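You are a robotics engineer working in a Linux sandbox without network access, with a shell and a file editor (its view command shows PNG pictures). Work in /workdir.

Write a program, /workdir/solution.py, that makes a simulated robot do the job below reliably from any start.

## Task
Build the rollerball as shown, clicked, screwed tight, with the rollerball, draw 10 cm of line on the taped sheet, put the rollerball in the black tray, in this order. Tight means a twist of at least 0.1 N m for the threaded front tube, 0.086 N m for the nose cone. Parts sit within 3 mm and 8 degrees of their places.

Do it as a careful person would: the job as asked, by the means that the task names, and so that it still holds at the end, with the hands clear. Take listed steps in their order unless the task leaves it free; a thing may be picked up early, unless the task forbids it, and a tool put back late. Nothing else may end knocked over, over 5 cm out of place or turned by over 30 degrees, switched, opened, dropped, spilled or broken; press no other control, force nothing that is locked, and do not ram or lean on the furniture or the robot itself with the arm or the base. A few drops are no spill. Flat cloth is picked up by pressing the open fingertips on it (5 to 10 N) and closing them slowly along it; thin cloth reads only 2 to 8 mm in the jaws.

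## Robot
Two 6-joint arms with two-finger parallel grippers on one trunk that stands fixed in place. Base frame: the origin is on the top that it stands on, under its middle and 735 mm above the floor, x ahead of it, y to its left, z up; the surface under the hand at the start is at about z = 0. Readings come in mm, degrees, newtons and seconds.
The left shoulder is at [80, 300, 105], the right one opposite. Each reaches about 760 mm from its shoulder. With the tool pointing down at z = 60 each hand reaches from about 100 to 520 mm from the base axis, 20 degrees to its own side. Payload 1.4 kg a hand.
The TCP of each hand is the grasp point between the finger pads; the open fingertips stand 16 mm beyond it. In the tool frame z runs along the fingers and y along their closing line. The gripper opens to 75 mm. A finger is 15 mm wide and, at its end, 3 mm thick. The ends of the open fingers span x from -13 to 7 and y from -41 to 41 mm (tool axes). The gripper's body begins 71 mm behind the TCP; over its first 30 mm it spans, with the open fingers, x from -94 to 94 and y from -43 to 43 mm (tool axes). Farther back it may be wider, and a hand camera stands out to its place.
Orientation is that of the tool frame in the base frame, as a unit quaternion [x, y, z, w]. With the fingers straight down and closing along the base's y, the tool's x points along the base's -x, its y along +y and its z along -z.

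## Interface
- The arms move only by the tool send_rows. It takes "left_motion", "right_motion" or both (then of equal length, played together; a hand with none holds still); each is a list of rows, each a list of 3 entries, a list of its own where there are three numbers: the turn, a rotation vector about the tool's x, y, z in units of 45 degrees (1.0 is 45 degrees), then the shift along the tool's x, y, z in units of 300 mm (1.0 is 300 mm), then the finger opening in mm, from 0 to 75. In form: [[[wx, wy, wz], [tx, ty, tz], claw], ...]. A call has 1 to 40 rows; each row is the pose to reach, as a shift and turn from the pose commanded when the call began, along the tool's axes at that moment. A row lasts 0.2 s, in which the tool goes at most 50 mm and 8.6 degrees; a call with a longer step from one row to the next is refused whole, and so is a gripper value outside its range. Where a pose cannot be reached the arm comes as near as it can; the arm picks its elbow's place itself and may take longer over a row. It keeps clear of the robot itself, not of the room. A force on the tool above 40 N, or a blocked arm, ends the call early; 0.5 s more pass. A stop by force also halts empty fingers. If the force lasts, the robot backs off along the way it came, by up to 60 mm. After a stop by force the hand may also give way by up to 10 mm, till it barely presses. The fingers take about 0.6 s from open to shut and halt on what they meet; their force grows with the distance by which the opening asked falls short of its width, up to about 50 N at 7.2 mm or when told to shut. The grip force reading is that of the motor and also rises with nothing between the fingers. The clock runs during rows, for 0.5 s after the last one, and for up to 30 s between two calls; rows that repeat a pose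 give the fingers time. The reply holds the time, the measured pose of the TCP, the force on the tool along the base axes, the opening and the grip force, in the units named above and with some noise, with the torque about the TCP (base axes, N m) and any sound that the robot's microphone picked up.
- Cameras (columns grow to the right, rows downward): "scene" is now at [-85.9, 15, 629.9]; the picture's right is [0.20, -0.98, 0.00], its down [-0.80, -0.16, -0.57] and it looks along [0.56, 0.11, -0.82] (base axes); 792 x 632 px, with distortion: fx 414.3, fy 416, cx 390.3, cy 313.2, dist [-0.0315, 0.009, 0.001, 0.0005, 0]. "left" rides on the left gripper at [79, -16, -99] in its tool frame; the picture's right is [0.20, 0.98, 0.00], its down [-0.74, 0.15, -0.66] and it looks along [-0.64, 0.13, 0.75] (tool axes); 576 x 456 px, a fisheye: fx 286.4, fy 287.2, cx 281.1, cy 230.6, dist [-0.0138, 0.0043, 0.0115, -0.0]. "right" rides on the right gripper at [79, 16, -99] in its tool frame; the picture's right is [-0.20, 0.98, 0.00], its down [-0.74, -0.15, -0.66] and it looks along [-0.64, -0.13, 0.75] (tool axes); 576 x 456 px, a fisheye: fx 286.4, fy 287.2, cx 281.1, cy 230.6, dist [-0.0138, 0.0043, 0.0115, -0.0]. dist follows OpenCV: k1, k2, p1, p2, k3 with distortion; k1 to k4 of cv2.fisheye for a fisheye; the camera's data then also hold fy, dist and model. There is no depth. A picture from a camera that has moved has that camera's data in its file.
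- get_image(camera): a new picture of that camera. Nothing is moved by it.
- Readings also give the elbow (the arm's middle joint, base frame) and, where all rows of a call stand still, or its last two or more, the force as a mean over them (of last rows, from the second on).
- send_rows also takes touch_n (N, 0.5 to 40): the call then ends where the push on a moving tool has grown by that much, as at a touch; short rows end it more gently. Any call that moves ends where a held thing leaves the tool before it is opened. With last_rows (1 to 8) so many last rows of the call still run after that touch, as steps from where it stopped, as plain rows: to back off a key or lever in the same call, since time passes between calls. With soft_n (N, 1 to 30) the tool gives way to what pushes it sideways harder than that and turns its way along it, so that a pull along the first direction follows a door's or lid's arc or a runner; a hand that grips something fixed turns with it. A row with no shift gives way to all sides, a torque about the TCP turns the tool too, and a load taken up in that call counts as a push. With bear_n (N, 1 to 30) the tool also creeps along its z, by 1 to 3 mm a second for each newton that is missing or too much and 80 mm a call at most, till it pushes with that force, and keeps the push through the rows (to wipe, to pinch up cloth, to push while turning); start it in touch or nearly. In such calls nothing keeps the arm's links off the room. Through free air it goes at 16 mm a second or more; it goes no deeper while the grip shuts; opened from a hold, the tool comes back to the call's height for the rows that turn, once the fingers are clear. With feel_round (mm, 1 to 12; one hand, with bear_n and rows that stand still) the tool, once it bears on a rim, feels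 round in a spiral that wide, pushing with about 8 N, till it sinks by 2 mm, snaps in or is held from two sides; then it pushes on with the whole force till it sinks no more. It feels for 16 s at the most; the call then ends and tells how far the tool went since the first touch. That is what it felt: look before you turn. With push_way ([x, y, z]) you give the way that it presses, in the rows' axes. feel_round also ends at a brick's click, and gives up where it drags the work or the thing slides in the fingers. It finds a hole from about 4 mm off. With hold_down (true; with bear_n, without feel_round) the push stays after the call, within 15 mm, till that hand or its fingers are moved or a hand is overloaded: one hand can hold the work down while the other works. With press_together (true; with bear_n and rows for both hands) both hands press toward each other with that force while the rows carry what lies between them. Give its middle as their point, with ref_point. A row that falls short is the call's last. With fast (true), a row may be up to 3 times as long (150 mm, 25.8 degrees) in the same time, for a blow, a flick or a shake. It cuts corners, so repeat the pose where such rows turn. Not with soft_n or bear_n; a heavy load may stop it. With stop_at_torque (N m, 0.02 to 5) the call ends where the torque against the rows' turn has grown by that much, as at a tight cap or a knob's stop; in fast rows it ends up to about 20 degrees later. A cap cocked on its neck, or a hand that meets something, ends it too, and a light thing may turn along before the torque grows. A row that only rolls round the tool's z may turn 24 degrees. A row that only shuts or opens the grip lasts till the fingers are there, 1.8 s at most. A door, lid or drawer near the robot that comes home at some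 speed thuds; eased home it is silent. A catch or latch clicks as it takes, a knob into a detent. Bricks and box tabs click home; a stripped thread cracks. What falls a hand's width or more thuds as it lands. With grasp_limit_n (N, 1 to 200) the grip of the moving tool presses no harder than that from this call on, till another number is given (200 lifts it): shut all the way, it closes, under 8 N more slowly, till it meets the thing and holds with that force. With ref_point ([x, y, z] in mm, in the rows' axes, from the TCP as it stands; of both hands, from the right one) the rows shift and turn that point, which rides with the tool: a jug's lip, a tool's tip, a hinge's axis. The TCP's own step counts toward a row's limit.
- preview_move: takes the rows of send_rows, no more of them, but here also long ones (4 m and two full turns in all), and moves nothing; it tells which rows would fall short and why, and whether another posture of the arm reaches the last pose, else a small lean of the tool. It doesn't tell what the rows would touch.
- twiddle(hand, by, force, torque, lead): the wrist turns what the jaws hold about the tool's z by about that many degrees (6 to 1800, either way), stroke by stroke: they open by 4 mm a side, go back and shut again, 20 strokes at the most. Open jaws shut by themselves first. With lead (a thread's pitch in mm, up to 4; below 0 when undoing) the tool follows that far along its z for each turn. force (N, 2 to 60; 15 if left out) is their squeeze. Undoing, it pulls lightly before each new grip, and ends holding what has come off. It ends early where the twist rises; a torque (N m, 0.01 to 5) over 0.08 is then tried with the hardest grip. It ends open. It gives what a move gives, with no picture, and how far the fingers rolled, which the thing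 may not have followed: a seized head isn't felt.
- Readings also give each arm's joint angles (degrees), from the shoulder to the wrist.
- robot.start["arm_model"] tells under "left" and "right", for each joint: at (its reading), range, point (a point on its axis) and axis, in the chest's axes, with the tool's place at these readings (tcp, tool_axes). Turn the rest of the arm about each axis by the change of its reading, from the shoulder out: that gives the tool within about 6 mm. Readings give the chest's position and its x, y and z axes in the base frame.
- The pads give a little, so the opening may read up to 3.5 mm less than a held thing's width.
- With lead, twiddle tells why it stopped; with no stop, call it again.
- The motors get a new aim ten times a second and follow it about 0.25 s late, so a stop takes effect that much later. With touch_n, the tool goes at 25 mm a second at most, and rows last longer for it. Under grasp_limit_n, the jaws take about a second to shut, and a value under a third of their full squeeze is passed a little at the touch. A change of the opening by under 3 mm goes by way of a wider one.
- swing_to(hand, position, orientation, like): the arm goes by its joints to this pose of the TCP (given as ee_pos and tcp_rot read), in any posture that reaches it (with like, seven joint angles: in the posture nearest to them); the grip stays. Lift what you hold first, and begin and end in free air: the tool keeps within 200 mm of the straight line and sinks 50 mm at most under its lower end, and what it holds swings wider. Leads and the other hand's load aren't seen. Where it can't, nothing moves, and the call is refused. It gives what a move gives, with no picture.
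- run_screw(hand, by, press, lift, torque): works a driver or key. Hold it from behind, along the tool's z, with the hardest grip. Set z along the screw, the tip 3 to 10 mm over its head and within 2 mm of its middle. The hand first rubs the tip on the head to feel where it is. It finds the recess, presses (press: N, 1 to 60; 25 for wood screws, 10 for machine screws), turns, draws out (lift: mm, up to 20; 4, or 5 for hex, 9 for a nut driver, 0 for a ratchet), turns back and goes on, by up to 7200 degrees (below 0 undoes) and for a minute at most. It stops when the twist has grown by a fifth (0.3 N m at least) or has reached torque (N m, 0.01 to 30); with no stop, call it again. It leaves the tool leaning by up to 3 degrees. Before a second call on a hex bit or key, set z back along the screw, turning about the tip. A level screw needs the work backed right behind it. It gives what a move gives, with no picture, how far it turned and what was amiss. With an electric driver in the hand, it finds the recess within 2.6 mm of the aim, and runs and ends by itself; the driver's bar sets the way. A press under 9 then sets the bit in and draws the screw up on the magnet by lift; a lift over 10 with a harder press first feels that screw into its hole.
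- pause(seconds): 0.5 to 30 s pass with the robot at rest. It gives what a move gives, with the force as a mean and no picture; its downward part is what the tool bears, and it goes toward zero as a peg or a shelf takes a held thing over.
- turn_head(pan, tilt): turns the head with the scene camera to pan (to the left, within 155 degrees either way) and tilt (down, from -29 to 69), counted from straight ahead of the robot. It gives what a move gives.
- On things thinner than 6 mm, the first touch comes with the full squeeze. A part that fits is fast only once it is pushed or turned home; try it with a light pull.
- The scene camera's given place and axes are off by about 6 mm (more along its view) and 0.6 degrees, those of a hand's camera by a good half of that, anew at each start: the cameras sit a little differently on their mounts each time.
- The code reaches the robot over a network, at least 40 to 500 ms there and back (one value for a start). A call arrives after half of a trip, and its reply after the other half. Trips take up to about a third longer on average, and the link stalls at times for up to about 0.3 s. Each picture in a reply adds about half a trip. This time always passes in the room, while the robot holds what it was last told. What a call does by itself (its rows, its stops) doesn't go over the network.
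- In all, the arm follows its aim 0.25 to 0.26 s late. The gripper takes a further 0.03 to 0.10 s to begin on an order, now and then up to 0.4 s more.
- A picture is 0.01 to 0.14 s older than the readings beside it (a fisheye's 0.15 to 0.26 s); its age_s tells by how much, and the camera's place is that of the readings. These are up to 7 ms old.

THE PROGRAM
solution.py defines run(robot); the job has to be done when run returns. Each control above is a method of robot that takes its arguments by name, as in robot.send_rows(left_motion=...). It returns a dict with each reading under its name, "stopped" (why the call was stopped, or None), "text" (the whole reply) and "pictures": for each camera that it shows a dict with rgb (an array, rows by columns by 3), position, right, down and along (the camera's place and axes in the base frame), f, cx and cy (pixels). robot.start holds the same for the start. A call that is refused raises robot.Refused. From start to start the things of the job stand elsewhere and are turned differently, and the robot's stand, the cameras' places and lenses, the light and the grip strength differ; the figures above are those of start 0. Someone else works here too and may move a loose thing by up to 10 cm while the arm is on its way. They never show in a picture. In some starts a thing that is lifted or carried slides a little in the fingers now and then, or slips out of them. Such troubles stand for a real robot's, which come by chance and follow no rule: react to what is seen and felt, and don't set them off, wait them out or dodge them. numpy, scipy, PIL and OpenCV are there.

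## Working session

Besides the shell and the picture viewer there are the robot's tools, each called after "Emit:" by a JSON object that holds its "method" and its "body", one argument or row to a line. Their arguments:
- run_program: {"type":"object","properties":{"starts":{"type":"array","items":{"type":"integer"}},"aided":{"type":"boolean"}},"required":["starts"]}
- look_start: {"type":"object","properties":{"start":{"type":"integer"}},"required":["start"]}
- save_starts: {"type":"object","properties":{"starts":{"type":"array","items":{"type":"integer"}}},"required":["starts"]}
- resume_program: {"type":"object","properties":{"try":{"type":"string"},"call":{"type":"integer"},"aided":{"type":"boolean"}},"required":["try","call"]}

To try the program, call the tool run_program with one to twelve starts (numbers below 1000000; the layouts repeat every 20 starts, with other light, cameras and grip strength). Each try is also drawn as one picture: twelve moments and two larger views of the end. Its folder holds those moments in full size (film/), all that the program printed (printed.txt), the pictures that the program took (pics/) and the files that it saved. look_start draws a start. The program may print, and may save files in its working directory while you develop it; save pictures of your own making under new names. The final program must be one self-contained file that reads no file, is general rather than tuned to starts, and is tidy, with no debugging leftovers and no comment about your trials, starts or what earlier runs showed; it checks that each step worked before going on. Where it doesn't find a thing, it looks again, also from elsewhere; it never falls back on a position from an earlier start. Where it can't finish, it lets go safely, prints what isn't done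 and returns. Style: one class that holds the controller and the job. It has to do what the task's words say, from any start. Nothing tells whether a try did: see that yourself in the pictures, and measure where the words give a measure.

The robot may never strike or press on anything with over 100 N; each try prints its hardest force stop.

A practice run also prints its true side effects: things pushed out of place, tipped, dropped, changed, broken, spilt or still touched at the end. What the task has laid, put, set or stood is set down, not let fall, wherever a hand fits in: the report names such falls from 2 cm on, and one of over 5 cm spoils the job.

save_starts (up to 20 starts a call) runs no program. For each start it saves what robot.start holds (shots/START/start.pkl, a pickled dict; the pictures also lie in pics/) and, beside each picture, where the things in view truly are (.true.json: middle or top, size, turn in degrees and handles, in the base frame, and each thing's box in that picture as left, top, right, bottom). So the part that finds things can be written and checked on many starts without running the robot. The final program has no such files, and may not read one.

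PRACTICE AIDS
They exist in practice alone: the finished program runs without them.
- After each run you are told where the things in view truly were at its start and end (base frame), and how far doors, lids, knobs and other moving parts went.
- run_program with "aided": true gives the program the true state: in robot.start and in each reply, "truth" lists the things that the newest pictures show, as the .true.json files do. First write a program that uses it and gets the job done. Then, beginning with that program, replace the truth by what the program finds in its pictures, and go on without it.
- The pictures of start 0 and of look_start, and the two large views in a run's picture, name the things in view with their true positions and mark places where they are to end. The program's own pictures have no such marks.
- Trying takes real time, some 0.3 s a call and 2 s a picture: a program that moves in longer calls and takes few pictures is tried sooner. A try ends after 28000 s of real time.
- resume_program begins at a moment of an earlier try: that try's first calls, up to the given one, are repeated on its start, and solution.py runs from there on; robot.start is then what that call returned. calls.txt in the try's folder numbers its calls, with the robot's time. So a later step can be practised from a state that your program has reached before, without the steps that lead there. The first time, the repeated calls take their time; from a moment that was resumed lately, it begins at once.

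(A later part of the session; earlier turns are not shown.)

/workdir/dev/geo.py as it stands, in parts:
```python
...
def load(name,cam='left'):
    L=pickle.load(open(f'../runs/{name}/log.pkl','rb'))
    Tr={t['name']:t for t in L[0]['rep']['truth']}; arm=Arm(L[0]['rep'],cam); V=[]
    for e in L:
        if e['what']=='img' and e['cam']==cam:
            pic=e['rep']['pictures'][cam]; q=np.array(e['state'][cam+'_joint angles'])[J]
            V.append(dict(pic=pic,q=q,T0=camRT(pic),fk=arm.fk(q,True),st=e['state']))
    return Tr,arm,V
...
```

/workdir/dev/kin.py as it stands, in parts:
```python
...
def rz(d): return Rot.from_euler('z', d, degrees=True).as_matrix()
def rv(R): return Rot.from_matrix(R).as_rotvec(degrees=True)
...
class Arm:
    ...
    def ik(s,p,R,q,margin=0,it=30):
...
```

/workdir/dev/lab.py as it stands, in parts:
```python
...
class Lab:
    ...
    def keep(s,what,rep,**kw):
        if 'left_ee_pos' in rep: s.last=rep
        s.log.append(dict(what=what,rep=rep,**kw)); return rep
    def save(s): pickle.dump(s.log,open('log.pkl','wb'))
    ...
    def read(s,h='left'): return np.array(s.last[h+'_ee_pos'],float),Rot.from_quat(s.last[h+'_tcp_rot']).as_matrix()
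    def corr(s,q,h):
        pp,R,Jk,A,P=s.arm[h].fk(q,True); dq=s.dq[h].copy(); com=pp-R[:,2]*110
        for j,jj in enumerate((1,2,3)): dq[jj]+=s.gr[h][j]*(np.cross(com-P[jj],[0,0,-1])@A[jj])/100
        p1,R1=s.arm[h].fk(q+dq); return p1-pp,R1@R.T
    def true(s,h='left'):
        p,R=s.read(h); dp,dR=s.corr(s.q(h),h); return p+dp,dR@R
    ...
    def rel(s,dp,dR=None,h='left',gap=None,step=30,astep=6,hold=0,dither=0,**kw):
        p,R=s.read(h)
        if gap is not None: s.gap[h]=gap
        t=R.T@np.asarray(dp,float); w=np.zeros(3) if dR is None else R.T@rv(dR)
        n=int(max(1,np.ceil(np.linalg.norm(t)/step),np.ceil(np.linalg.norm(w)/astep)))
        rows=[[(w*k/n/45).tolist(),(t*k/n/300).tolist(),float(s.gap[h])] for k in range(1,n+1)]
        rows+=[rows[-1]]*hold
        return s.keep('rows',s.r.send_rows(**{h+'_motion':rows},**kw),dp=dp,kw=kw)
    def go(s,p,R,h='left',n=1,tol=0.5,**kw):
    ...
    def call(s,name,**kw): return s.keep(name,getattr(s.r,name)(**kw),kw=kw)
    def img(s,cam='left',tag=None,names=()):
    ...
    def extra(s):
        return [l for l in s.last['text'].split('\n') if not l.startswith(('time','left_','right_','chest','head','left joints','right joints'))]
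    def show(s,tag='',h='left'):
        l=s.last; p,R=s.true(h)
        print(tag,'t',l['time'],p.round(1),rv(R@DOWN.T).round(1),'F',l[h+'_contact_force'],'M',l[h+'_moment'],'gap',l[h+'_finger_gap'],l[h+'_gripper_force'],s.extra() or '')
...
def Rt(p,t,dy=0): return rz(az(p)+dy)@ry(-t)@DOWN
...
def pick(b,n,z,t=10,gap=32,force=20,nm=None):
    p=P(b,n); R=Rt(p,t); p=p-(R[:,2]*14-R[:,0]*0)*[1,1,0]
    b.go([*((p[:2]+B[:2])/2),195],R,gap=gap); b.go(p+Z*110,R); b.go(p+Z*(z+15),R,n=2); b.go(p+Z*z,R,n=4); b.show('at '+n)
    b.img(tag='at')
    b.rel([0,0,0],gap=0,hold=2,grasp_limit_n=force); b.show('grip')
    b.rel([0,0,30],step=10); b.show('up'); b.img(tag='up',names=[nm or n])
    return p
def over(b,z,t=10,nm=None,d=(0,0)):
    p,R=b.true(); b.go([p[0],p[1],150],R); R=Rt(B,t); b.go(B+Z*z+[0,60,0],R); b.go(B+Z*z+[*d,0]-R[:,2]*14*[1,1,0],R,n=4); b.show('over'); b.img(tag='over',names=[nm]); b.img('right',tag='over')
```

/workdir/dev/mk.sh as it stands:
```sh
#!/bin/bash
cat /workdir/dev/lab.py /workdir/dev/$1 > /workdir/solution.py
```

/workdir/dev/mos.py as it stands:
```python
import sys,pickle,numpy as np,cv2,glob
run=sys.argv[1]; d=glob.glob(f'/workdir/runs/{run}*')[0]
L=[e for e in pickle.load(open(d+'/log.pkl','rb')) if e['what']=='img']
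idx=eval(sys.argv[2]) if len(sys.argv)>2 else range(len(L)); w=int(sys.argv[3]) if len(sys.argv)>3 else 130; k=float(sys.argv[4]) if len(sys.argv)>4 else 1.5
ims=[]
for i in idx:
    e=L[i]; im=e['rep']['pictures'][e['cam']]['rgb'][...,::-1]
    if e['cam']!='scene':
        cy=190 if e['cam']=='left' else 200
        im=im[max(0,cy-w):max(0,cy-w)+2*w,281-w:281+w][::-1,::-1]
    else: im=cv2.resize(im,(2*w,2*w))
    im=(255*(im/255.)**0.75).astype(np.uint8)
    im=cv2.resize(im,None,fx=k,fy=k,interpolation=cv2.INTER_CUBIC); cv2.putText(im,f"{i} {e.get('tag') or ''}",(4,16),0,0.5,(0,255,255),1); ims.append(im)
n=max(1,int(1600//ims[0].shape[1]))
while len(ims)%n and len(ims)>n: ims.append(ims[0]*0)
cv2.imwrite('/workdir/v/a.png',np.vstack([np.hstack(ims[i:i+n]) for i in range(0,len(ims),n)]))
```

Emit:
{"method": "resume_program", "body": {
  "try": "runs/010_start17",
  "call": 118,
  "aided": true
}}

```text
start 17: the program ran to its end; ended at 456 s after 48 calls; force stops 0; side effects: gp grip is still touched; picture: runs/011_start17/film.png
truly, at the start (base frame, mm): brass balance weight middle [296.0, 263.0, 36.0], turned -88.0 degrees; red band middle [292.0, 395.0, 29.0], turned -88.0 degrees; black grip sleeve middle [347.0, 309.0, 39.0], turned -88.0 degrees; white ring middle [294.0, 351.0, 29.0], turned -88.0 degrees; ink refill middle [344.0, 397.0, 68.0], turned -88.0 degrees; threaded front tube middle [346.0, 353.0, 52.0], turned -88.0 degrees; nose cone middle [295.0, 307.0, 39.0], turned -88.0 degrees; rollerball middle [270.0, 160.0, 54.0], turned -90.0 degrees; taped sheet middle [290.0, 25.0, 0.0], its own corners [[202.0, 87.0, 0.0], [202.0, -37.0, 0.0], [378.0, -37.0, 0.0], [378.0, 87.0, 0.0]], 100% lying open; tray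 top [425.0, 72.0, 4.0], turned -83.0 degrees; square water flask middle [420.0, -330.0, 31.0], turned -90.0 degrees; flask cap middle [420.0, -260.0, 8.0], turned -90.0 degrees; pen parts board middle [320.0, 330.0, 18.0], turned -88.0 degrees; mixing dish middle [420.0, -410.0, 9.0], turned -90.0 degrees; paint caddy middle [275.0, -340.0, 14.0], turned -90.0 degrees; medium blue brush middle [323.0, -152.0, 18.0], turned -90.0 degrees
truly, at the end (base frame, mm): red band middle [270.0, 160.0, 86.0], turned -147.0 degrees; black grip sleeve middle [271.0, 159.0, 115.0], turned -123.0 degrees; white ring middle [293.0, 352.0, 29.0], turned -88.0 degrees; ink refill middle [270.0, 160.0, 101.0], turned -142.0 degrees; threaded front tube middle [270.0, 160.0, 115.0], turned -153.0 degrees; nose cone middle [295.0, 308.0, 39.0], turned -88.0 degrees; rollerball middle [270.0, 160.0, 54.0], turned -92.0 degrees; taped sheet middle [290.0, 25.0, 0.0], its own corners [[202.0, 87.0, 0.0], [202.0, -37.0, 0.0], [378.0, -37.0, 0.0], [378.0, 87.0, 0.0]], 100% lying open; tray top [425.0, 72.0, 4.0], turned -83.0 degrees; thick black brush middle [323.0, -80.0, 19.0], turned -90.0 degrees; thin red brush middle [323.0, -116.0, 17.0], turned -90.0 degrees; brush rest middle [303.0, -115.0, 9.0], turned -90.0 degrees; medium blue brush middle [323.0, -152.0, 18.0], turned -90.0 degrees; pen parts board middle [320.0, 330.0, 18.0], turned -88.0 degrees; black tray middle [425.0, 72.0, 8.0], turned -83.0 degrees; flask cap middle [420.0, -260.0, 8.0], turned -90.0 degrees
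tw t 244.0 [272.2 158.1 107.3] [ -0.1   0.1 -71. ] F [0.8, -1.3, -0.5] M [0.01, 0.03, -0.05] gap 75.1 0.0 ['fingers rolled: 400.0', 'strokes: 5']
   T threaded front tube [270.0, 160.0, 116.0] tilt 0 yaw -167.0 [91.0, 142.0]
   T rollerball [270.0, 160.0, 54.0] tilt 0 yaw -92.0 [8.0, 99.0]
tw t 291.9 [273.7 157.3 109.2] [  0.1   0.6 -72.4] F [-2.0, 0.9, -0.1] M [-0.05, -0.01, -0.01] gap 74.8 0.1 ['fingers rolled: 400.0', 'strokes: 4']
   T threaded front tube [270.0, 160.0, 115.0] tilt 0 yaw 157.0 [90.0, 141.0]
   T rollerball [270.0, 160.0, 54.0] tilt 0 yaw -91.0 [8.0, 99.0]
tw t 401.4 [268.8 162.8 107. ] [  -0.2   -0.1 -154.1] F [-1.2, 0.1, -0.1] M [-0.01, -0.04, -0.02] gap 75.1 0.1 ['fingers rolled: 300.0', 'strokes: 6']
   T threaded front tube [270.0, 160.0, 114.0] tilt 0 yaw -151.0 [89.0, 140.0]
   T rollerball [270.0, 160.0, 54.0] tilt 0 yaw -91.0 [8.0, 99.0]
tw t 422.0 [269.1 160.1 107.6] [  0.   -0.4 -57.4] F [-0.2, 0.3, 0.0] M [-0.05, -0.02, 0.0] gap 32.1 0.0 ['fingers rolled: 9.0', 'strokes: 2', 'stopped: the twist at the wrist rose to the torque asked for']
   T threaded front tube [270.0, 160.0, 114.0] tilt 0 yaw -153.0 [89.0, 140.0]
   T rollerball [270.0, 160.0, 54.0] tilt 0 yaw -92.0 [8.0, 99.0]
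at sleeve t 436.3 [344.  309.   55.2] [  0.2 -10.1   1.8] F [2.2, -0.1, -0.7] M [-0.04, -0.01, -0.02] gap 40.2 0.0 
grip t 439.4 [343.4 309.4  54.9] [  0.2 -10.    1.8] F [0.4, -0.5, -0.1] M [0.03, 0.01, -0.04] gap 18.9 17.2 
up t 440.8 [342.6 309.5  84.1] [ 0.2 -9.8  1.9] F [-0.4, 0.5, -1.7] M [0.01, -0.02, -0.01] gap 18.9 17.2 
   T black grip sleeve [346.0, 310.0, 68.0] tilt 0 yaw -88.0 [55.0, 81.0]
over t 448.6 [268.5 161.2 199.7] [ -2.9  -9.7 -33.6] F [-1.1, 0.5, -1.9] M [-0.02, 0.03, -0.05] gap 18.9 17.1 
   T black grip sleeve [272.0, 158.0, 183.0] tilt 0 yaw -123.0 [170.0, 196.0]
in t 451.9 [267.2 162.6 155. ] [ -2.8  -9.4 -33.5] F [1.5, -1.0, 1.1] M [0.02, 0.03, 0.02] gap 18.9 17.4 
   T black grip sleeve [271.0, 159.0, 138.0] tilt 1 yaw -123.0 [125.0, 151.0]
in2 t 454.8 [266.9 161.7 131.7] [ -2.8  -9.7 -33.5] F [-1.7, 0.6, -1.4] M [0.04, 0.0, -0.02] gap 18.9 17.2 ["stopped in row 2 (left hand): the force on the tool changed by as much as was asked; the commanded pose now lies on the row's line, as far along as the tool got"]
   T black grip sleeve [271.0, 159.0, 115.0] tilt 0 yaw -123.0 [102.0, 128.0]
```

View /workdir/runs/011_start17/film.png

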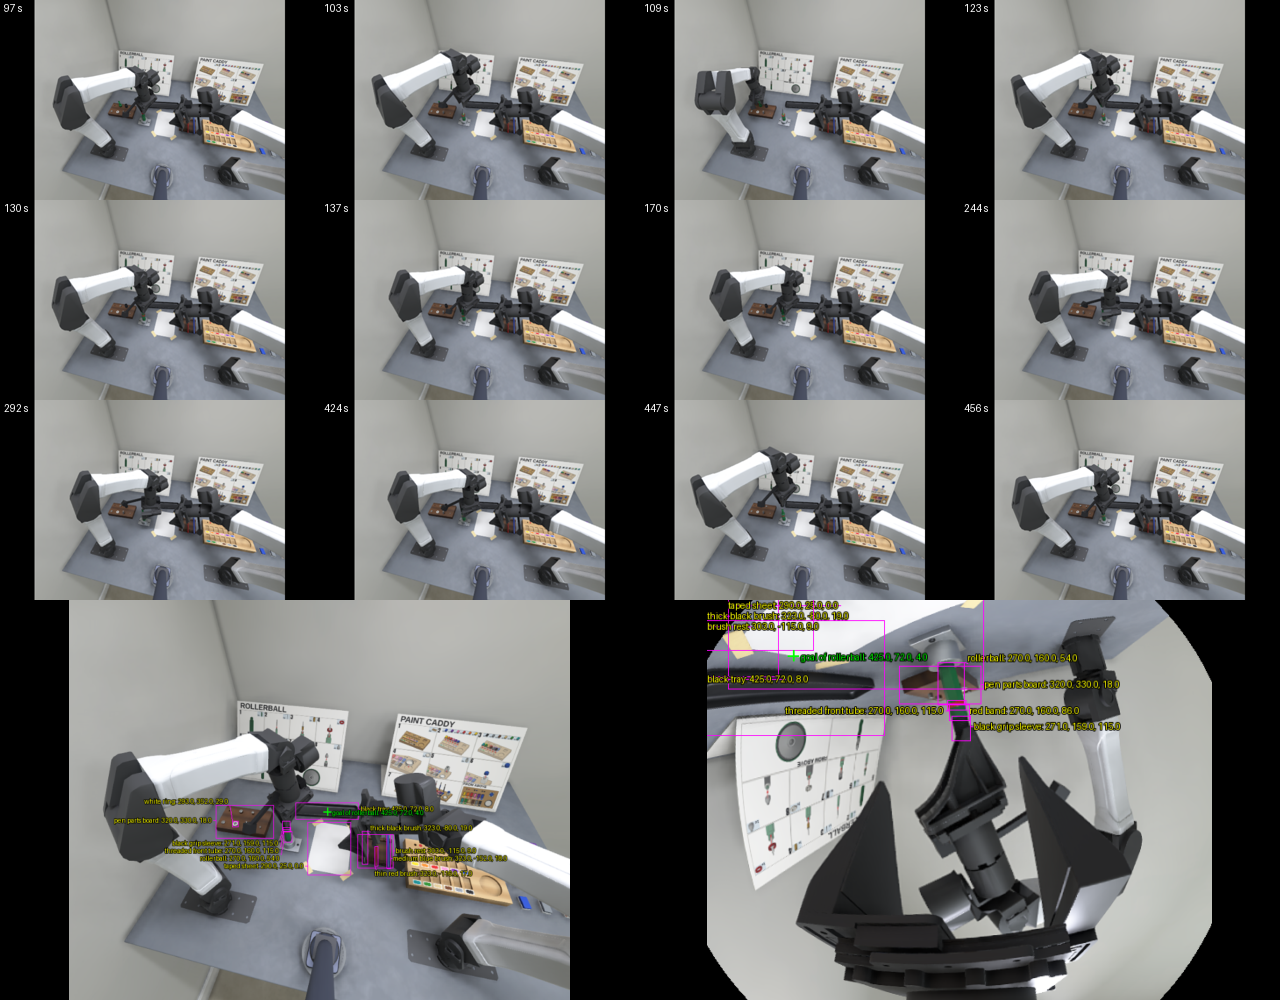

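```bash
cd /workdir/dev; grep -n twiddle ../runs/011_start17/calls.txt; tail -3 ../runs/011_start17/calls.txt; python3 -c "
import pickle
L=pickle.load(open('../runs/011_start17/log.pkl','rb'))
for i,e in enumerate(L):
    if e['what']=='twiddle': print(L[i-1]['rep']['left_joint angles'],e['rep']['left_joint angles'],[l for l in e['rep']['text'].split('\n') if 'allow' in l])
"
```

```text
118:118 170.5 s twiddle
122:122 244.0 s twiddle
127:127 291.9 s twiddle
131:131 401.4 s twiddle
136:136 422.0 s twiddle
164 454.8 s send_rows
165 455.0 s get_image
166 455.5 s get_image
[33.0, 5.7, 0.0, 102.0, 73.0, 89.8, 1.5] [38.3, 4.9, 0.0, 103.5, 72.5, 89.6, -30.3] []
[33.0, 5.7, 0.0, 102.1, 73.1, 89.7, 1.8] [38.5, 5.6, 0.0, 102.5, 73.4, 89.9, -31.5] []
[33.0, 5.8, 0.0, 102.3, 72.8, 89.8, 1.9] [42.0, -8.4, 0.0, 116.3, 72.8, 89.6, -109.7] []
[33.1, 5.7, 0.0, 102.5, 72.5, 89.9, 1.9] [36.7, 4.6, 0.0, 103.8, 72.2, 90.0, -18.3] []
```

```bash
cd /workdir/dev; cat > x6.py <<'EOF'
def run(robot):
    b=Lab(robot,17)
    b.rel([0,0,0],bear_n=10,hold=5); b.show('bear'); b.img(names=['sleeve'])
    b.rel([0,0,0],gap=35,hold=2); b.show('open'); b.rel([0,0,65]); b.img(names=['sleeve'])
    pick(b,'white',43.3,gap=40)
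    over(b,186,nm='white')
    b.rel([0,0,-25],touch_n=6); b.show('in');b.img(names=['white']); b.img('right')
    b.rel([0,0,-25],touch_n=6); b.show('in2');b.img(names=['white']); b.img('right')
    b.rel([0,0,0],gap=35,hold=2); b.show('open'); b.rel([0,0,50]); b.img(names=['white'])
    pick(b,'cone',44,gap=40)
    over(b,186,nm='cone')
    b.rel([0,0,-15],touch_n=6); b.show('in');b.img(names=['cone']); b.img('right')
    b.rel([0,0,-25],touch_n=6); b.show('in2');b.img(names=['cone']); b.img('right')
    b.save()
EOF
./mk.sh x6.py
```

```text
(no output)
```

Emit:
{"method": "resume_program", "body": {
  "try": "runs/011_start17",
  "call": 164,
  "aided": true
}}

```text
start 17: the program ran to its end; ended at 514 s after 55 calls; force stops 0; side effects: gp nose is still touched; picture: runs/012_start17/film.png
truly, at the start (base frame, mm): brass balance weight middle [296.0, 263.0, 36.0], turned -88.0 degrees; red band middle [292.0, 395.0, 29.0], turned -88.0 degrees; black grip sleeve middle [347.0, 309.0, 39.0], turned -88.0 degrees; white ring middle [294.0, 351.0, 29.0], turned -88.0 degrees; ink refill middle [344.0, 397.0, 68.0], turned -88.0 degrees; threaded front tube middle [346.0, 353.0, 52.0], turned -88.0 degrees; nose cone middle [295.0, 307.0, 39.0], turned -88.0 degrees; rollerball middle [270.0, 160.0, 54.0], turned -90.0 degrees; taped sheet middle [290.0, 25.0, 0.0], its own corners [[202.0, 87.0, 0.0], [202.0, -37.0, 0.0], [378.0, -37.0, 0.0], [378.0, 87.0, 0.0]], 100% lying open; tray top [425.0, 72.0, 4.0], turned -83.0 degrees; square water flask middle [420.0, -330.0, 31.0], turned -90.0 degrees; flask cap middle [420.0, -260.0, 8.0], turned -90.0 degrees; pen parts board middle [320.0, 330.0, 18.0], turned -88.0 degrees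; mixing dish middle [420.0, -410.0, 9.0], turned -90.0 degrees; paint caddy middle [275.0, -340.0, 14.0], turned -90.0 degrees; medium blue brush middle [323.0, -152.0, 18.0], turned -90.0 degrees
truly, at the end (base frame, mm): red band middle [271.0, 160.0, 86.0], turned -147.0 degrees; black grip sleeve middle [271.0, 159.0, 115.0], turned -122.0 degrees; white ring middle [272.0, 158.0, 139.0], turned -138.0 degrees; threaded front tube middle [271.0, 160.0, 115.0], turned -152.0 degrees; nose cone middle [272.0, 160.0, 158.0], turned -123.0 degrees; rollerball middle [270.0, 160.0, 54.0], turned -92.0 degrees; taped sheet middle [290.0, 25.0, 0.0], its own corners [[202.0, 87.0, 0.0], [202.0, -37.0, 0.0], [378.0, -37.0, 0.0], [378.0, 87.0, 0.0]], 100% lying open; tray top [425.0, 72.0, 4.0], turned -83.0 degrees; thick black brush middle [323.0, -80.0, 19.0], turned -90.0 degrees; thin red brush middle [323.0, -116.0, 17.0], turned -90.0 degrees; brush rest middle [303.0, -115.0, 9.0], turned -90.0 degrees; medium blue brush middle [323.0, -152.0, 18.0], turned -90.0 degrees; pen parts board middle [320.0, 330.0, 18.0], turned -88.0 degrees; black tray middle [425.0, 72.0, 8.0], turned -83.0 degrees; flask cap middle [420.0, -260.0, 8.0], turned -90.0 degrees; paint caddy middle [275.0, -340.0, 14.0], turned -90.0 degrees
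5] F [0.1, -0.1, 3.0] M [-0.01, 0.0, 0.01] gap 35.4 0.1 
   T black grip sleeve [270.0, 160.0, 115.0] tilt 0 yaw -122.0 [102.0, 128.0]
at white t 468.6 [290.6 350.2  43.3] [  0.8 -10.2  12.2] F [-1.7, 0.0, -1.2] M [0.01, -0.02, -0.07] gap 40.5 0.1 
grip t 471.9 [291.  350.1  43.2] [  1.1 -10.1  12.5] F [0.0, -1.0, -0.3] M [0.03, -0.01, -0.02] gap 16.7 16.3 
up t 473.2 [291.2 349.9  71.8] [  1.1 -10.1  12.5] F [-1.7, 0.0, -1.9] M [0.03, -0.02, 0.01] gap 16.7 16.5 
   T white ring [294.0, 351.0, 58.0] tilt 0 yaw -88.0 [55.0, 60.0]
over t 478.7 [267.6 161.4 186. ] [ -3.4  -9.6 -33.8] F [-1.7, 2.5, -2.6] M [-0.06, 0.01, 0.0] gap 16.7 16.8 
   T white ring [271.0, 158.0, 171.0] tilt 0 yaw -135.0 [168.0, 173.0]
in t 481.2 [267.4 160.1 160.7] [ -3.4  -9.3 -33.8] F [-0.3, 0.5, 0.1] M [-0.01, 0.04, -0.01] gap 16.7 15.9 
   T white ring [271.0, 158.0, 146.0] tilt 0 yaw -135.0 [143.0, 148.0]
in2 t 483.3 [268.  160.4 157.1] [ -3.5  -9.6 -33.7] F [-1.8, 1.2, 0.1] M [0.02, -0.01, 0.01] gap 16.7 17.1 ["stopped in row 1 (left hand): the force on the tool changed by as much as was asked; the commanded pose now lies on the row's line, as far along as the tool got"]
   T white ring [272.0, 158.0, 142.0] tilt 6 yaw -135.0 [139.0, 146.0]
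open t 485.7 [268.5 160.4 157. ] [ -3.2  -9.4 -33.7] F [-0.4, 0.4, 0.0] M [-0.01, 0.02, -0.03] gap 34.8 0.0 
   T white ring [271.0, 158.0, 139.0] tilt 38 yaw -139.0 [131.0, 148.0]
at cone t 496.6 [292.  306.7  44.1] [ 0.3 -9.8  2. ] F [-2.2, 0.3, -1.1] M [-0.02, 0.01, -0.02] gap 39.7 0.0 
grip t 500.0 [292.4 307.7  43.9] [ 0.4 -9.8  1.9] F [0.1, -0.1, -0.9] M [0.0, 0.0, -0.01] gap 17.0 17.0 
up t 501.4 [292.8 307.7  73. ] [ 0.4 -9.6  2. ] F [-0.6, 0.1, -1.8] M [-0.01, -0.04, 0.0] gap 17.0 16.8 
   T nose cone [295.0, 308.0, 67.0] tilt 0 yaw -88.0 [55.0, 80.0]
over t 509.1 [268.5 162.  185.4] [ -2.7  -9.5 -33.5] F [0.0, 1.4, -1.2] M [0.02, -0.03, -0.01] gap 17.0 17.0 
   T nose cone [272.0, 160.0, 180.0] tilt 0 yaw -123.0 [167.0, 192.0]
in t 511.3 [268.4 162.2 169.7] [ -2.6  -9.5 -33.3] F [2.0, -1.5, 1.2] M [0.03, 0.05, 0.0] gap 17.0 17.2 
   T nose cone [271.0, 160.0, 164.0] tilt 1 yaw -123.0 [151.0, 176.0]
in2 t 513.5 [267.8 162.1 162.9] [ -2.6  -9.5 -33.5] F [-2.6, 2.7, -2.4] M [0.01, 0.0, 0.01] gap 17.0 16.7 ["stopped in row 1 (left hand): the force on the tool changed by as much as was asked; the commanded pose now lies on the row's line, as far along as the tool got"]
   T nose cone [272.0, 160.0, 158.0] tilt 1 yaw -123.0 [145.0, 170.0]
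```

```bash
cd /workdir/dev; python3 mos.py 012 "[1,3,4,6,8,10,11,12,13,15,17,18]" 100 2; tail -4 ../runs/012_start17/calls.txt
```

```text
216 511.9 s get_image
217 513.5 s send_rows
218 513.7 s get_image
219 514.1 s get_image
```

View /workdir/v/a.png

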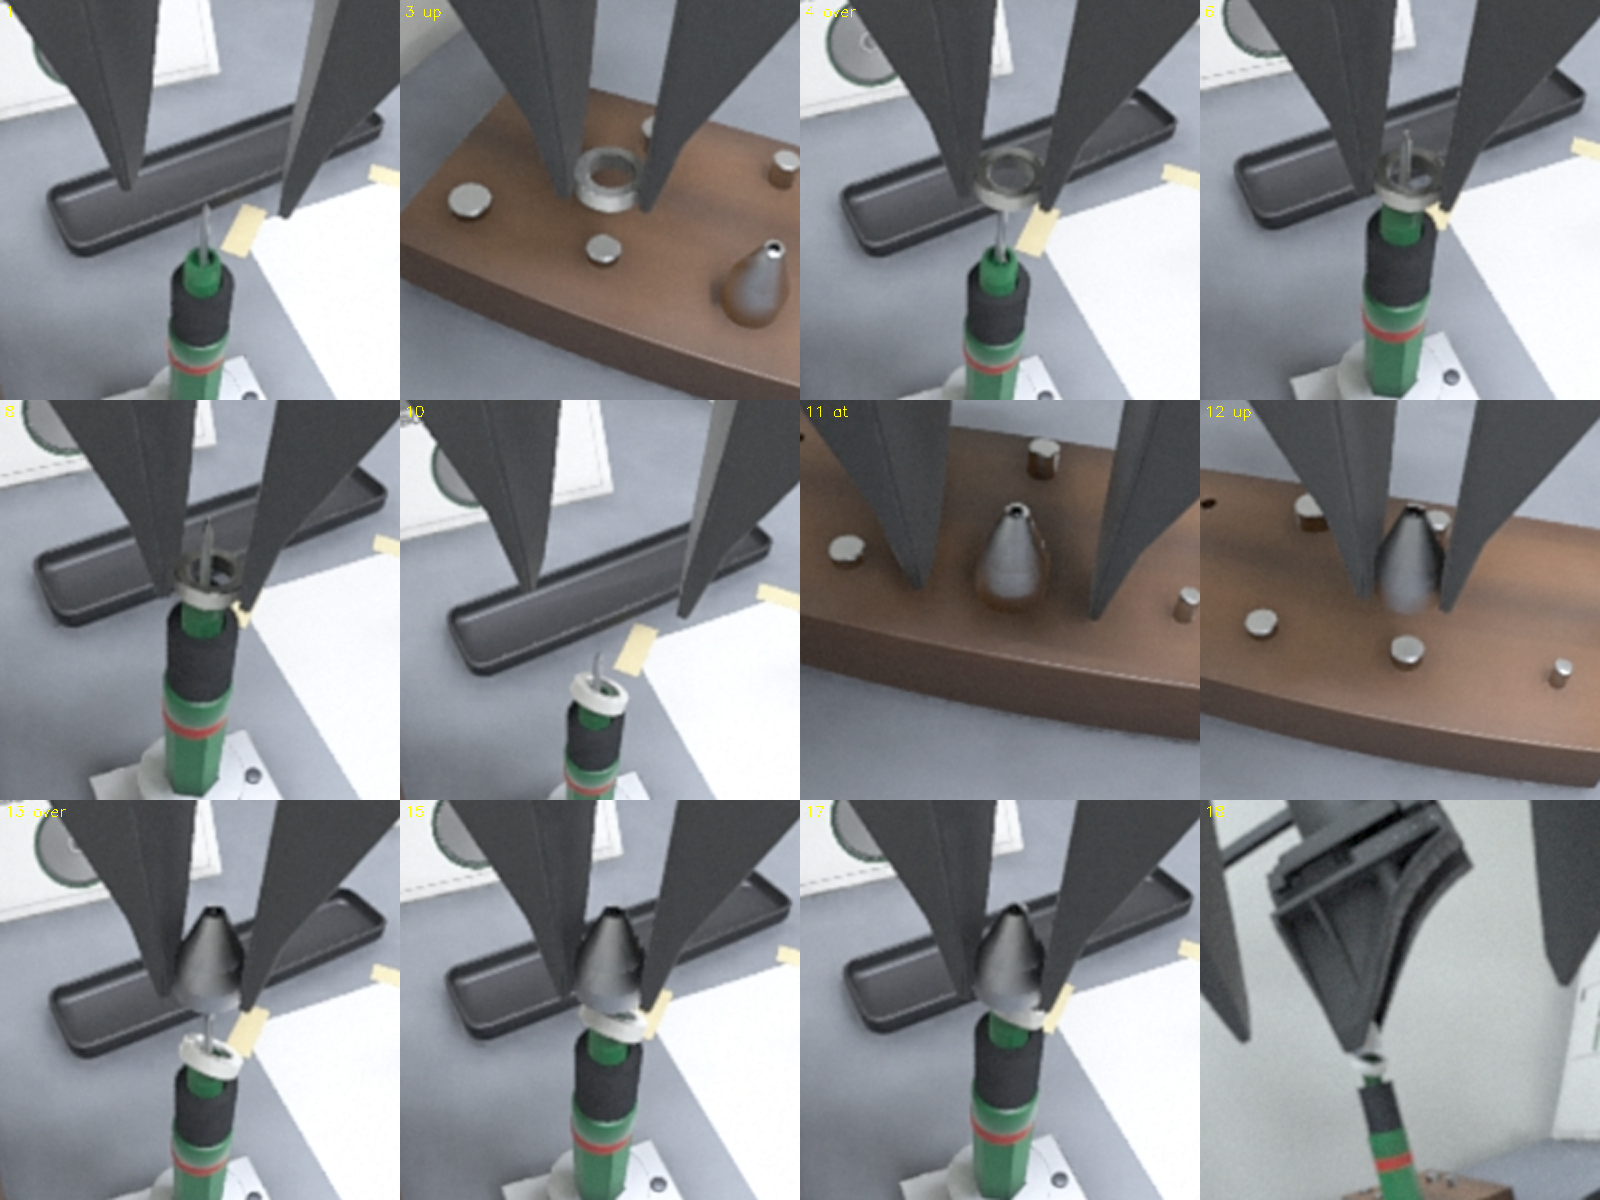

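```bash
cd /workdir/dev; sed -n 183,196p ../runs/012_start17/calls.txt; head -3 ../runs/012_start17/printed.txt; cat > x7.py <<'EOF'
def run(robot):
    b=Lab(robot,17); b.gap['left']=0
    p,R=b.true()
    b.rel([0,0,0],hold=1,bear_n=6,feel_round=4,push_way=(R.T@-Z).tolist()); b.show('feel'); b.img(names=['white'])
    b.rel([0,0,-20],touch_n=6); b.show('in2');b.img(names=['white']); b.img('right')
    b.save()
EOF
./mk.sh x7.py
```

```text
183 479.0 s get_image
184 479.4 s get_image
185 481.2 s send_rows
186 481.5 s get_image
187 481.9 s get_image
188 483.3 s send_rows
189 483.6 s get_image
190 483.9 s get_image
191 485.7 s send_rows
192 486.8 s send_rows
193 487.1 s get_image
194 489.1 s send_rows
195 490.7 s send_rows
196 491.8 s send_rows
bear t 456.8 [268.8 161.2 123.8] [ -3.   -9.6 -33.3] F [-0.7, 1.0, 5.2] M [-0.05, 0.0, 0.03] gap 19.4 3.2 
   T black grip sleeve [271.0, 159.0, 115.0] tilt 0 yaw -122.0 [102.0, 128.0]
open t 458.7 [268.7 160.5 122.7] [ -2.9  -9.4 -33.5] F [0.1, -0.1, 3.0] M [-0.01, 0.0, 0.01] gap 35.4 0.1 
```

Emit:
{"method": "resume_program", "body": {
  "try": "runs/012_start17",
  "call": 185,
  "aided": true
}}

```text
start 17: the program ran to its end; ended at 501 s after 5 calls; force stops 0; side effects: gp ring is still touched; picture: runs/013_start17/film.png
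truly, at the start (base frame, mm): brass balance weight middle [296.0, 263.0, 36.0], turned -88.0 degrees; red band middle [292.0, 395.0, 29.0], turned -88.0 degrees; black grip sleeve middle [347.0, 309.0, 39.0], turned -88.0 degrees; white ring middle [294.0, 351.0, 29.0], turned -88.0 degrees; ink refill middle [344.0, 397.0, 68.0], turned -88.0 degrees; threaded front tube middle [346.0, 353.0, 52.0], turned -88.0 degrees; nose cone middle [295.0, 307.0, 39.0], turned -88.0 degrees; rollerball middle [270.0, 160.0, 54.0], turned -90.0 degrees; taped sheet middle [290.0, 25.0, 0.0], its own corners [[202.0, 87.0, 0.0], [202.0, -37.0, 0.0], [378.0, -37.0, 0.0], [378.0, 87.0, 0.0]], 100% lying open; tray top [425.0, 72.0, 4.0], turned -83.0 degrees; square water flask middle [420.0, -330.0, 31.0], turned -90.0 degrees; flask cap middle [420.0, -260.0, 8.0], turned -90.0 degrees; pen parts board middle [320.0, 330.0, 18.0], turned -88.0 degrees; mixing dish middle [420.0, -410.0, 9.0], turned -90.0 degrees; paint caddy middle [275.0, -340.0, 14.0], turned -90.0 degrees; medium blue brush middle [323.0, -152.0, 18.0], turned -90.0 degrees
truly, at the end (base frame, mm): red band middle [272.0, 162.0, 86.0], turned -146.0 degrees; black grip sleeve middle [272.0, 162.0, 115.0], turned -121.0 degrees; white ring middle [273.0, 162.0, 139.0], turned -137.0 degrees; ink refill middle [272.0, 162.0, 101.0], turned -140.0 degrees; threaded front tube middle [272.0, 162.0, 115.0], turned -151.0 degrees; nose cone middle [295.0, 308.0, 39.0], turned -88.0 degrees; rollerball middle [271.0, 161.0, 54.0], turned -90.0 degrees; taped sheet middle [290.0, 25.0, 0.0], its own corners [[202.0, 87.0, 0.0], [202.0, -37.0, 0.0], [378.0, -37.0, 0.0], [378.0, 87.0, 0.0]], 100% lying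 open; tray top [425.0, 72.0, 4.0], turned -83.0 degrees; thick black brush middle [323.0, -80.0, 19.0], turned -90.0 degrees; thin red brush middle [323.0, -116.0, 17.0], turned -90.0 degrees; brush rest middle [303.0, -115.0, 9.0], turned -90.0 degrees; medium blue brush middle [323.0, -152.0, 18.0], turned -90.0 degrees; pen parts board middle [320.0, 330.0, 18.0], turned -88.0 degrees; black tray middle [425.0, 72.0, 8.0], turned -83.0 degrees; flask cap middle [420.0, -260.0, 8.0], turned -90.0 degrees
feel t 499.0 [270.3 166.1 151.6] [ -4.4 -10.2 -33.2] F [-2.0, 0.7, 6.4] M [-0.11, -0.05, 0.04] gap 16.7 16.5 ['the left tool went since the first touch: [1.8, 4.7, -4.9]']
   T white ring [273.0, 162.0, 139.0] tilt 30 yaw -137.0 [131.0, 147.0]
in2 t 500.5 [270.5 164.8 151.7] [ -4.8 -10.4 -33.2] F [-2.3, 0.8, 0.2] M [-0.05, -0.01, 0.0] gap 16.7 16.8 ["stopped in row 1 (left hand): the force on the tool changed by as much as was asked; the commanded pose now lies on the row's line, as far along as the tool got"]
   T white ring [273.0, 162.0, 139.0] tilt 31 yaw -137.0 [131.0, 147.0]
```

```bash
cd /workdir/dev; cat > x8.py <<'EOF'
def run(robot):
    b=Lab(robot,17); b.gap['left']=0
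    b.rel([-1,2,0],hold=1,grasp_limit_n=200); b.show('a'); b.img(names=['white'])
    b.rel([0,0,-25],touch_n=5); b.show('in2');b.img(names=['white'])
    b.rel([0,0,0],gap=35,hold=2); b.show('open'); b.rel([0,0,50]); b.img(names=['white'])
    pick(b,'cone',44,gap=40,force=200)
    over(b,186,nm='cone',d=(-1.5,0.5))
    b.rel([0,0,-15],touch_n=6); b.show('in');b.img(names=['cone']); b.img('right')
    b.rel([0,0,-25],touch_n=6); b.show('in2');b.img(names=['cone']); b.img('right')
    b.rel([0,0,0],gap=35,hold=2); b.show('open'); b.img(names=['cone'])
    b.go(B+Z*153,Rt(B,0),n=4); b.show('vert'); b.img(names=['cone'])
    for k in range(5):
        b.go(B+Z*(153-k),Rt(B,0),n=3)
        r=b.call('twiddle',hand='left',by=400,lead=1.0,torque=0.12); b.show('tw'); b.img(names=['cone'])
        if len(b.extra())>2: break
    b.img('right')
    b.save()
EOF
./mk.sh x8.py
```

```text
(no output)
```

Emit:
{"method": "resume_program", "body": {
  "try": "runs/012_start17",
  "call": 185,
  "aided": true
}}

```text
start 17: the program ran to its end; ended at 777 s after 60 calls; force stops 0; side effects: none; picture: runs/014_start17/film.png
truly, at the start (base frame, mm): brass balance weight middle [296.0, 263.0, 36.0], turned -88.0 degrees; red band middle [292.0, 395.0, 29.0], turned -88.0 degrees; black grip sleeve middle [347.0, 309.0, 39.0], turned -88.0 degrees; white ring middle [294.0, 351.0, 29.0], turned -88.0 degrees; ink refill middle [344.0, 397.0, 68.0], turned -88.0 degrees; threaded front tube middle [346.0, 353.0, 52.0], turned -88.0 degrees; nose cone middle [295.0, 307.0, 39.0], turned -88.0 degrees; rollerball middle [270.0, 160.0, 54.0], turned -90.0 degrees; taped sheet middle [290.0, 25.0, 0.0], its own corners [[202.0, 87.0, 0.0], [202.0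, -37.0, 0.0], [378.0, -37.0, 0.0], [378.0, 87.0, 0.0]], 100% lying open; tray top [425.0, 72.0, 4.0], turned -83.0 degrees; square water flask middle [420.0, -330.0, 31.0], turned -90.0 degrees; flask cap middle [420.0, -260.0, 8.0], turned -90.0 degrees; pen parts board middle [320.0, 330.0, 18.0], turned -88.0 degrees; mixing dish middle [420.0, -410.0, 9.0], turned -90.0 degrees; paint caddy middle [275.0, -340.0, 14.0], turned -90.0 degrees; medium blue brush middle [323.0, -152.0, 18.0], turned -90.0 degrees
truly, at the end (base frame, mm): red band middle [270.0, 160.0, 86.0], turned -148.0 degrees; black grip sleeve middle [270.0, 160.0, 115.0], turned 58.0 degrees; white ring middle [270.0, 160.0, 130.0], turned -73.0 degrees; ink refill middle [270.0, 160.0, 101.0], turned -142.0 degrees; threaded front tube middle [270.0, 160.0, 114.0], turned -153.0 degrees; nose cone middle [270.0, 160.0, 145.0], turned -102.0 degrees; rollerball middle [270.0, 160.0, 54.0], turned -92.0 degrees; taped sheet middle [290.0, 25.0, 0.0], its own corners [[202.0, 87.0, 0.0], [202.0, -37.0, 0.0], [378.0, -37.0, 0.0], [378.0, 87.0, 0.0]], 100% lying open; tray top [425.0, 72.0, 4.0], turned -83.0 degrees; thick black brush middle [323.0, -80.0, 19.0], turned -90.0 degrees; thin red brush middle [323.0, -116.0, 17.0], turned -90.0 degrees; brush rest middle [303.0, -115.0, 9.0], turned -90.0 degrees; medium blue brush middle [323.0, -152.0, 18.0], turned -90.0 degrees; pen parts board middle [320.0, 330.0, 18.0], turned -88.0 degrees; black tray middle [425.0, 72.0, 8.0], turned -83.0 degrees; paint caddy middle [275.0, -340.0, 14.0], turned -90.0 degrees
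, 0.02] gap 40.5 0.0 
grip t 496.5 [292.2 307.   44.1] [  0.1 -10.    1.7] F [0.2, -1.0, -0.2] M [0.01, -0.01, -0.01] gap 16.5 60.0 
up t 497.8 [291.6 306.9  73.7] [  0.1 -10.    1.7] F [0.2, -0.5, -1.4] M [0.01, -0.04, -0.01] gap 16.5 60.4 
   T nose cone [294.0, 308.0, 68.0] tilt 1 yaw -88.0 [56.0, 81.0]
over t 504.5 [266.2 161.8 186.1] [ -2.7  -9.9 -33.7] F [0.1, 0.6, -1.2] M [-0.01, -0.05, -0.02] gap 16.5 60.0 
   T nose cone [270.0, 160.0, 180.0] tilt 0 yaw -123.0 [168.0, 193.0]
in t 506.6 [265.3 162.  172.7] [ -2.7  -9.8 -33.7] F [2.3, -1.1, 0.2] M [-0.03, 0.02, -0.01] gap 16.5 60.7 
   T nose cone [269.0, 160.0, 167.0] tilt 0 yaw -123.0 [154.0, 180.0]
in2 t 509.2 [265.9 162.1 154.9] [ -2.4 -10.1 -33.7] F [-1.5, 1.6, -1.0] M [-0.02, 0.0, 0.01] gap 16.5 59.5 ["stopped in row 1 (left hand): the force on the tool changed by as much as was asked; the commanded pose now lies on the row's line, as far along as the tool got"]
   T nose cone [270.0, 160.0, 149.0] tilt 0 yaw -123.0 [137.0, 162.0]
open t 511.5 [265.4 161.9 154.9] [ -2.4 -10.1 -33.7] F [1.0, -1.1, 0.7] M [0.0, 0.01, -0.02] gap 35.4 0.0 
   T nose cone [270.0, 160.0, 149.0] tilt 0 yaw -123.0 [137.0, 162.0]
vert t 515.0 [270.1 160.3 153.3] [  0.    0.2 -33.7] F [3.0, -2.1, 1.5] M [0.03, 0.01, -0.06] gap 35.4 0.0 
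   T nose cone [270.0, 160.0, 149.0] tilt 0 yaw -123.0 [137.0, 162.0]
tw t 549.1 [272.7 157.5 152.1] [ -0.6   1.1 -72.4] F [-1.0, 1.1, 0.0] M [-0.01, 0.03, 0.04] gap 27.8 0.1 ['fingers rolled: 400.0', 'strokes: 4']
   T nose cone [270.0, 160.0, 148.0] tilt 0 yaw -159.0 [136.0, 161.0]
tw t 624.8 [268.5 159.3 130. ] [   0.8    0.7 -146.1] F [-0.3, -0.1, -0.2] M [-0.02, 0.0, -0.07] gap 74.8 0.2 ['fingers rolled: 281.0', 'strokes: 4']
   T nose cone [270.0, 160.0, 148.0] tilt 0 yaw 102.0 [135.0, 160.0]
tw t 661.5 [275.6 157.2 150.1] [ -0.5   0.8 -72.4] F [0.2, -0.1, 0.0] M [0.0, 0.01, 0.0] gap 27.5 0.0 ['fingers rolled: 400.0', 'strokes: 4']
   T nose cone [270.0, 160.0, 147.0] tilt 0 yaw 66.0 [134.0, 159.0]
tw t 704.4 [272.2 157.2 149.9] [  0.4   1.5 -72.8] F [1.7, -1.1, 0.6] M [0.04, 0.03, -0.02] gap 47.8 0.0 ['fingers rolled: 400.0', 'strokes: 4']
   T nose cone [270.0, 160.0, 146.0] tilt 0 yaw 32.0 [133.0, 158.0]
tw t 776.3 [268.4 156.1 147.9] [  0.9   0.6 -95.7] F [0.1, 1.0, 1.0] M [-0.02, -0.04, 0.01] gap 71.3 0.1 ['fingers rolled: 244.0', 'strokes: 6', 'stopped: the twist at the wrist rose to the torque asked for']
   T nose cone [270.0, 160.0, 145.0] tilt 0 yaw -102.0 [133.0, 158.0]
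```

```bash
cd /workdir/dev; cat >> lab.py <<'EOF'
def path(b,poses,h='left',gap=None,hold=0,**kw):
    if gap is not None: b.gap[h]=gap
    p0,R0=b.read(h); pt,Rt_=b.true(h); q=b.q(h); rows=[]
    for p,R in poses:
        pr,Rr=p,R
        dp,dR=b.corr(q,h); pr,Rr=p-dp,dR.T@R
        for i in range(2):
            q,e=b.arm[h].ik(pr,Rr,q); dp,dR=b.corr(q,h); pr,Rr=p-dp,dR.T@R
        rows.append([(rv(R0.T@Rr)/45).tolist(),(R0.T@(pr-p0)/300).tolist(),float(b.gap[h])])
    rows+=[rows[-1]]*hold
    return b.keep('rows',b.r.send_rows(**{h+'_motion':rows},**kw))
def turn(b,deg,step=8,dz=0,**kw):
    p,R=b.true(); n=int(np.ceil(abs(deg)/step))
    return path(b,[(p+Z*dz*k/n,rz(deg*k/n)@R) for k in range(1,n+1)],**kw)
EOF
cat > x9.py <<'EOF'
def run(robot):
    b=Lab(robot,17)
    b.go(B+Z*108,Rt(B,0),gap=34,n=2)
    for k in range(3):
        b.go(B+Z*108,Rt(B,0,80),gap=34,n=3,astep=8); b.show('back')
        b.rel([0,0,0],gap=0,hold=1,grasp_limit_n=25); b.show('grip')
        r=turn(b,-170,stop_at_torque=0.1); b.show('turn'); b.img(names=['tube','roller'])
        if r['stopped']: break
        b.rel([0,0,0],gap=34,hold=1)
    b.rel([0,0,0],gap=0,hold=1,grasp_limit_n=200); b.show('grip')
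    for k in range(14):
        r=turn(b,-3,hold=2); b.show('t'); b.img(names=['tube','roller'])
    b.save()
EOF
./mk.sh x9.py
```

```text
(no output)
```

Emit:
{"method": "resume_program", "body": {
  "try": "runs/011_start17",
  "call": 127,
  "aided": true
}}

```text
start 17: the program ran to its end; ended at 348 s after 41 calls; force stops 0; side effects: gp front is still touched; picture: runs/015_start17/film.png
truly, at the start (base frame, mm): brass balance weight middle [296.0, 263.0, 36.0], turned -88.0 degrees; red band middle [292.0, 395.0, 29.0], turned -88.0 degrees; black grip sleeve middle [347.0, 309.0, 39.0], turned -88.0 degrees; white ring middle [294.0, 351.0, 29.0], turned -88.0 degrees; ink refill middle [344.0, 397.0, 68.0], turned -88.0 degrees; threaded front tube middle [346.0, 353.0, 52.0], turned -88.0 degrees; nose cone middle [295.0, 307.0, 39.0], turned -88.0 degrees; rollerball middle [270.0, 160.0, 54.0], turned -90.0 degrees; taped sheet middle [290.0, 25.0, 0.0], its own corners [[202.0, 87.0, 0.0], [202.0, -37.0, 0.0], [378.0, -37.0, 0.0], [378.0, 87.0, 0.0]], 100% lying open; tray top [425.0, 72.0, 4.0], turned -83.0 degrees; square water flask middle [420.0, -330.0, 31.0], turned -90.0 degrees; flask cap middle [420.0, -260.0, 8.0], turned -90.0 degrees; pen parts board middle [320.0, 330.0, 18.0], turned -88.0 degrees; mixing dish middle [420.0, -410.0, 9.0], turned -90.0 degrees; paint caddy middle [275.0, -340.0, 14.0], turned -90.0 degrees; medium blue brush middle [323.0, -152.0, 18.0], turned -90.0 degrees
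truly, at the end (base frame, mm): red band middle [270.0, 160.0, 86.0], turned -156.0 degrees; black grip sleeve middle [347.0, 309.0, 39.0], turned -88.0 degrees; white ring middle [293.0, 352.0, 29.0], turned -88.0 degrees; ink refill middle [270.0, 160.0, 101.0], turned -149.0 degrees; threaded front tube middle [270.0, 160.0, 114.0], turned 176.0 degrees; nose cone middle [295.0, 308.0, 39.0], turned -88.0 degrees; rollerball middle [270.0, 160.0, 54.0], turned -98.0 degrees; taped sheet middle [290.0, 25.0, 0.0], its own corners [[202.0, 87.0, 0.0], [202.0, -37.0, 0.0], [378.0, -37.0, 0.0], [378.0, 87.0, 0.0]], 100% lying open; tray top [425.0, 72.0, 4.0], turned -83.0 degrees; thick black brush middle [323.0, -80.0, 19.0], turned -90.0 degrees; thin red brush middle [323.0, -116.0, 17.0], turned -90.0 degrees; brush rest middle [303.0, -115.0, 9.0], turned -90.0 degrees; pen parts board middle [320.0, 330.0, 18.0], turned -88.0 degrees; medium blue brush middle [323.0, -152.0, 18.0], turned -90.0 degrees; black tray middle [425.0, 72.0, 8.0], turned -83.0 degrees; flask cap middle [420.0, -260.0, 8.0], turned -90.0 degrees
   -0.5 -101.9] F [1.2, -1.8, 1.5] M [0.06, -0.02, 0.18] gap 19.7 58.0 
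   T threaded front tube [270.0, 160.0, 114.0] tilt 0 yaw -159.0 [89.0, 140.0]
   T rollerball [270.0, 160.0, 54.0] tilt 0 yaw -96.0 [8.0, 99.0]
t t 333.7 [269.5 159.7 108.2] [  -0.2   -0.6 -104.9] F [1.5, -1.4, 0.9] M [0.04, -0.01, 0.2] gap 19.7 57.7 
   T threaded front tube [270.0, 160.0, 114.0] tilt 0 yaw -162.0 [89.0, 140.0]
   T rollerball [270.0, 160.0, 54.0] tilt 0 yaw -96.0 [8.0, 99.0]
t t 335.5 [269.7 160.  108.2] [  -0.3   -0.6 -107.6] F [0.4, -1.0, 1.1] M [0.12, -0.06, 0.23] gap 19.7 57.6 
   T threaded front tube [270.0, 160.0, 114.0] tilt 0 yaw -165.0 [89.0, 140.0]
   T rollerball [270.0, 160.0, 54.0] tilt 0 yaw -96.0 [8.0, 99.0]
t t 337.2 [269.5 159.7 108.2] [  -0.1   -0.5 -110.5] F [-1.1, 1.1, -0.6] M [0.02, -0.07, 0.23] gap 19.7 58.0 
   T threaded front tube [270.0, 160.0, 114.0] tilt 0 yaw -167.0 [89.0, 140.0]
   T rollerball [270.0, 160.0, 54.0] tilt 0 yaw -97.0 [8.0, 99.0]
t t 339.0 [269.3 159.8 108.2] [   0.    -0.9 -113.3] F [1.9, -0.6, 0.4] M [0.05, 0.01, 0.26] gap 19.7 58.0 
   T threaded front tube [270.0, 160.0, 114.0] tilt 0 yaw -170.0 [89.0, 140.0]
   T rollerball [270.0, 160.0, 54.0] tilt 0 yaw -97.0 [8.0, 99.0]
t t 340.8 [269.1 159.8 108.2] [   0.    -0.7 -116.2] F [1.2, -0.8, 0.5] M [0.0, -0.01, 0.28] gap 19.7 58.0 
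   T threaded front tube [270.0, 160.0, 114.0] tilt 0 yaw -173.0 [89.0, 140.0]
   T rollerball [270.0, 160.0, 54.0] tilt 0 yaw -97.0 [8.0, 99.0]
t t 342.5 [269.1 160.3 108.1] [  -0.1   -0.8 -119.2] F [1.1, -1.5, 0.7] M [0.06, -0.01, 0.31] gap 19.7 57.8 
   T threaded front tube [270.0, 160.0, 114.0] tilt 0 yaw -176.0 [89.0, 140.0]
   T rollerball [270.0, 160.0, 54.0] tilt 0 yaw -97.0 [8.0, 99.0]
t t 344.2 [269.  160.1 108.1] [  -0.2   -1.  -121.9] F [1.1, -1.2, 0.5] M [0.05, -0.03, 0.35] gap 19.7 57.9 
   T threaded front tube [270.0, 160.0, 114.0] tilt 0 yaw -179.0 [89.0, 140.0]
   T rollerball [270.0, 160.0, 54.0] tilt 0 yaw -98.0 [8.0, 99.0]
t t 345.9 [269.1 160.3 108.1] [  -0.2   -0.8 -124.7] F [0.9, -2.2, 0.1] M [0.03, -0.02, 0.38] gap 19.7 58.3 
   T threaded front tube [270.0, 160.0, 114.0] tilt 0 yaw 178.0 [89.0, 140.0]
   T rollerball [270.0, 160.0, 54.0] tilt 0 yaw -98.0 [8.0, 99.0]
t t 347.7 [269.1 160.3 108.1] [  -0.3   -0.8 -127.6] F [-0.4, -0.9, -0.1] M [0.06, 0.03, 0.44] gap 19.7 57.9 
   T threaded front tube [270.0, 160.0, 114.0] tilt 0 yaw 176.0 [89.0, 140.0]
   T rollerball [270.0, 160.0, 54.0] tilt 0 yaw -98.0 [8.0, 99.0]
```

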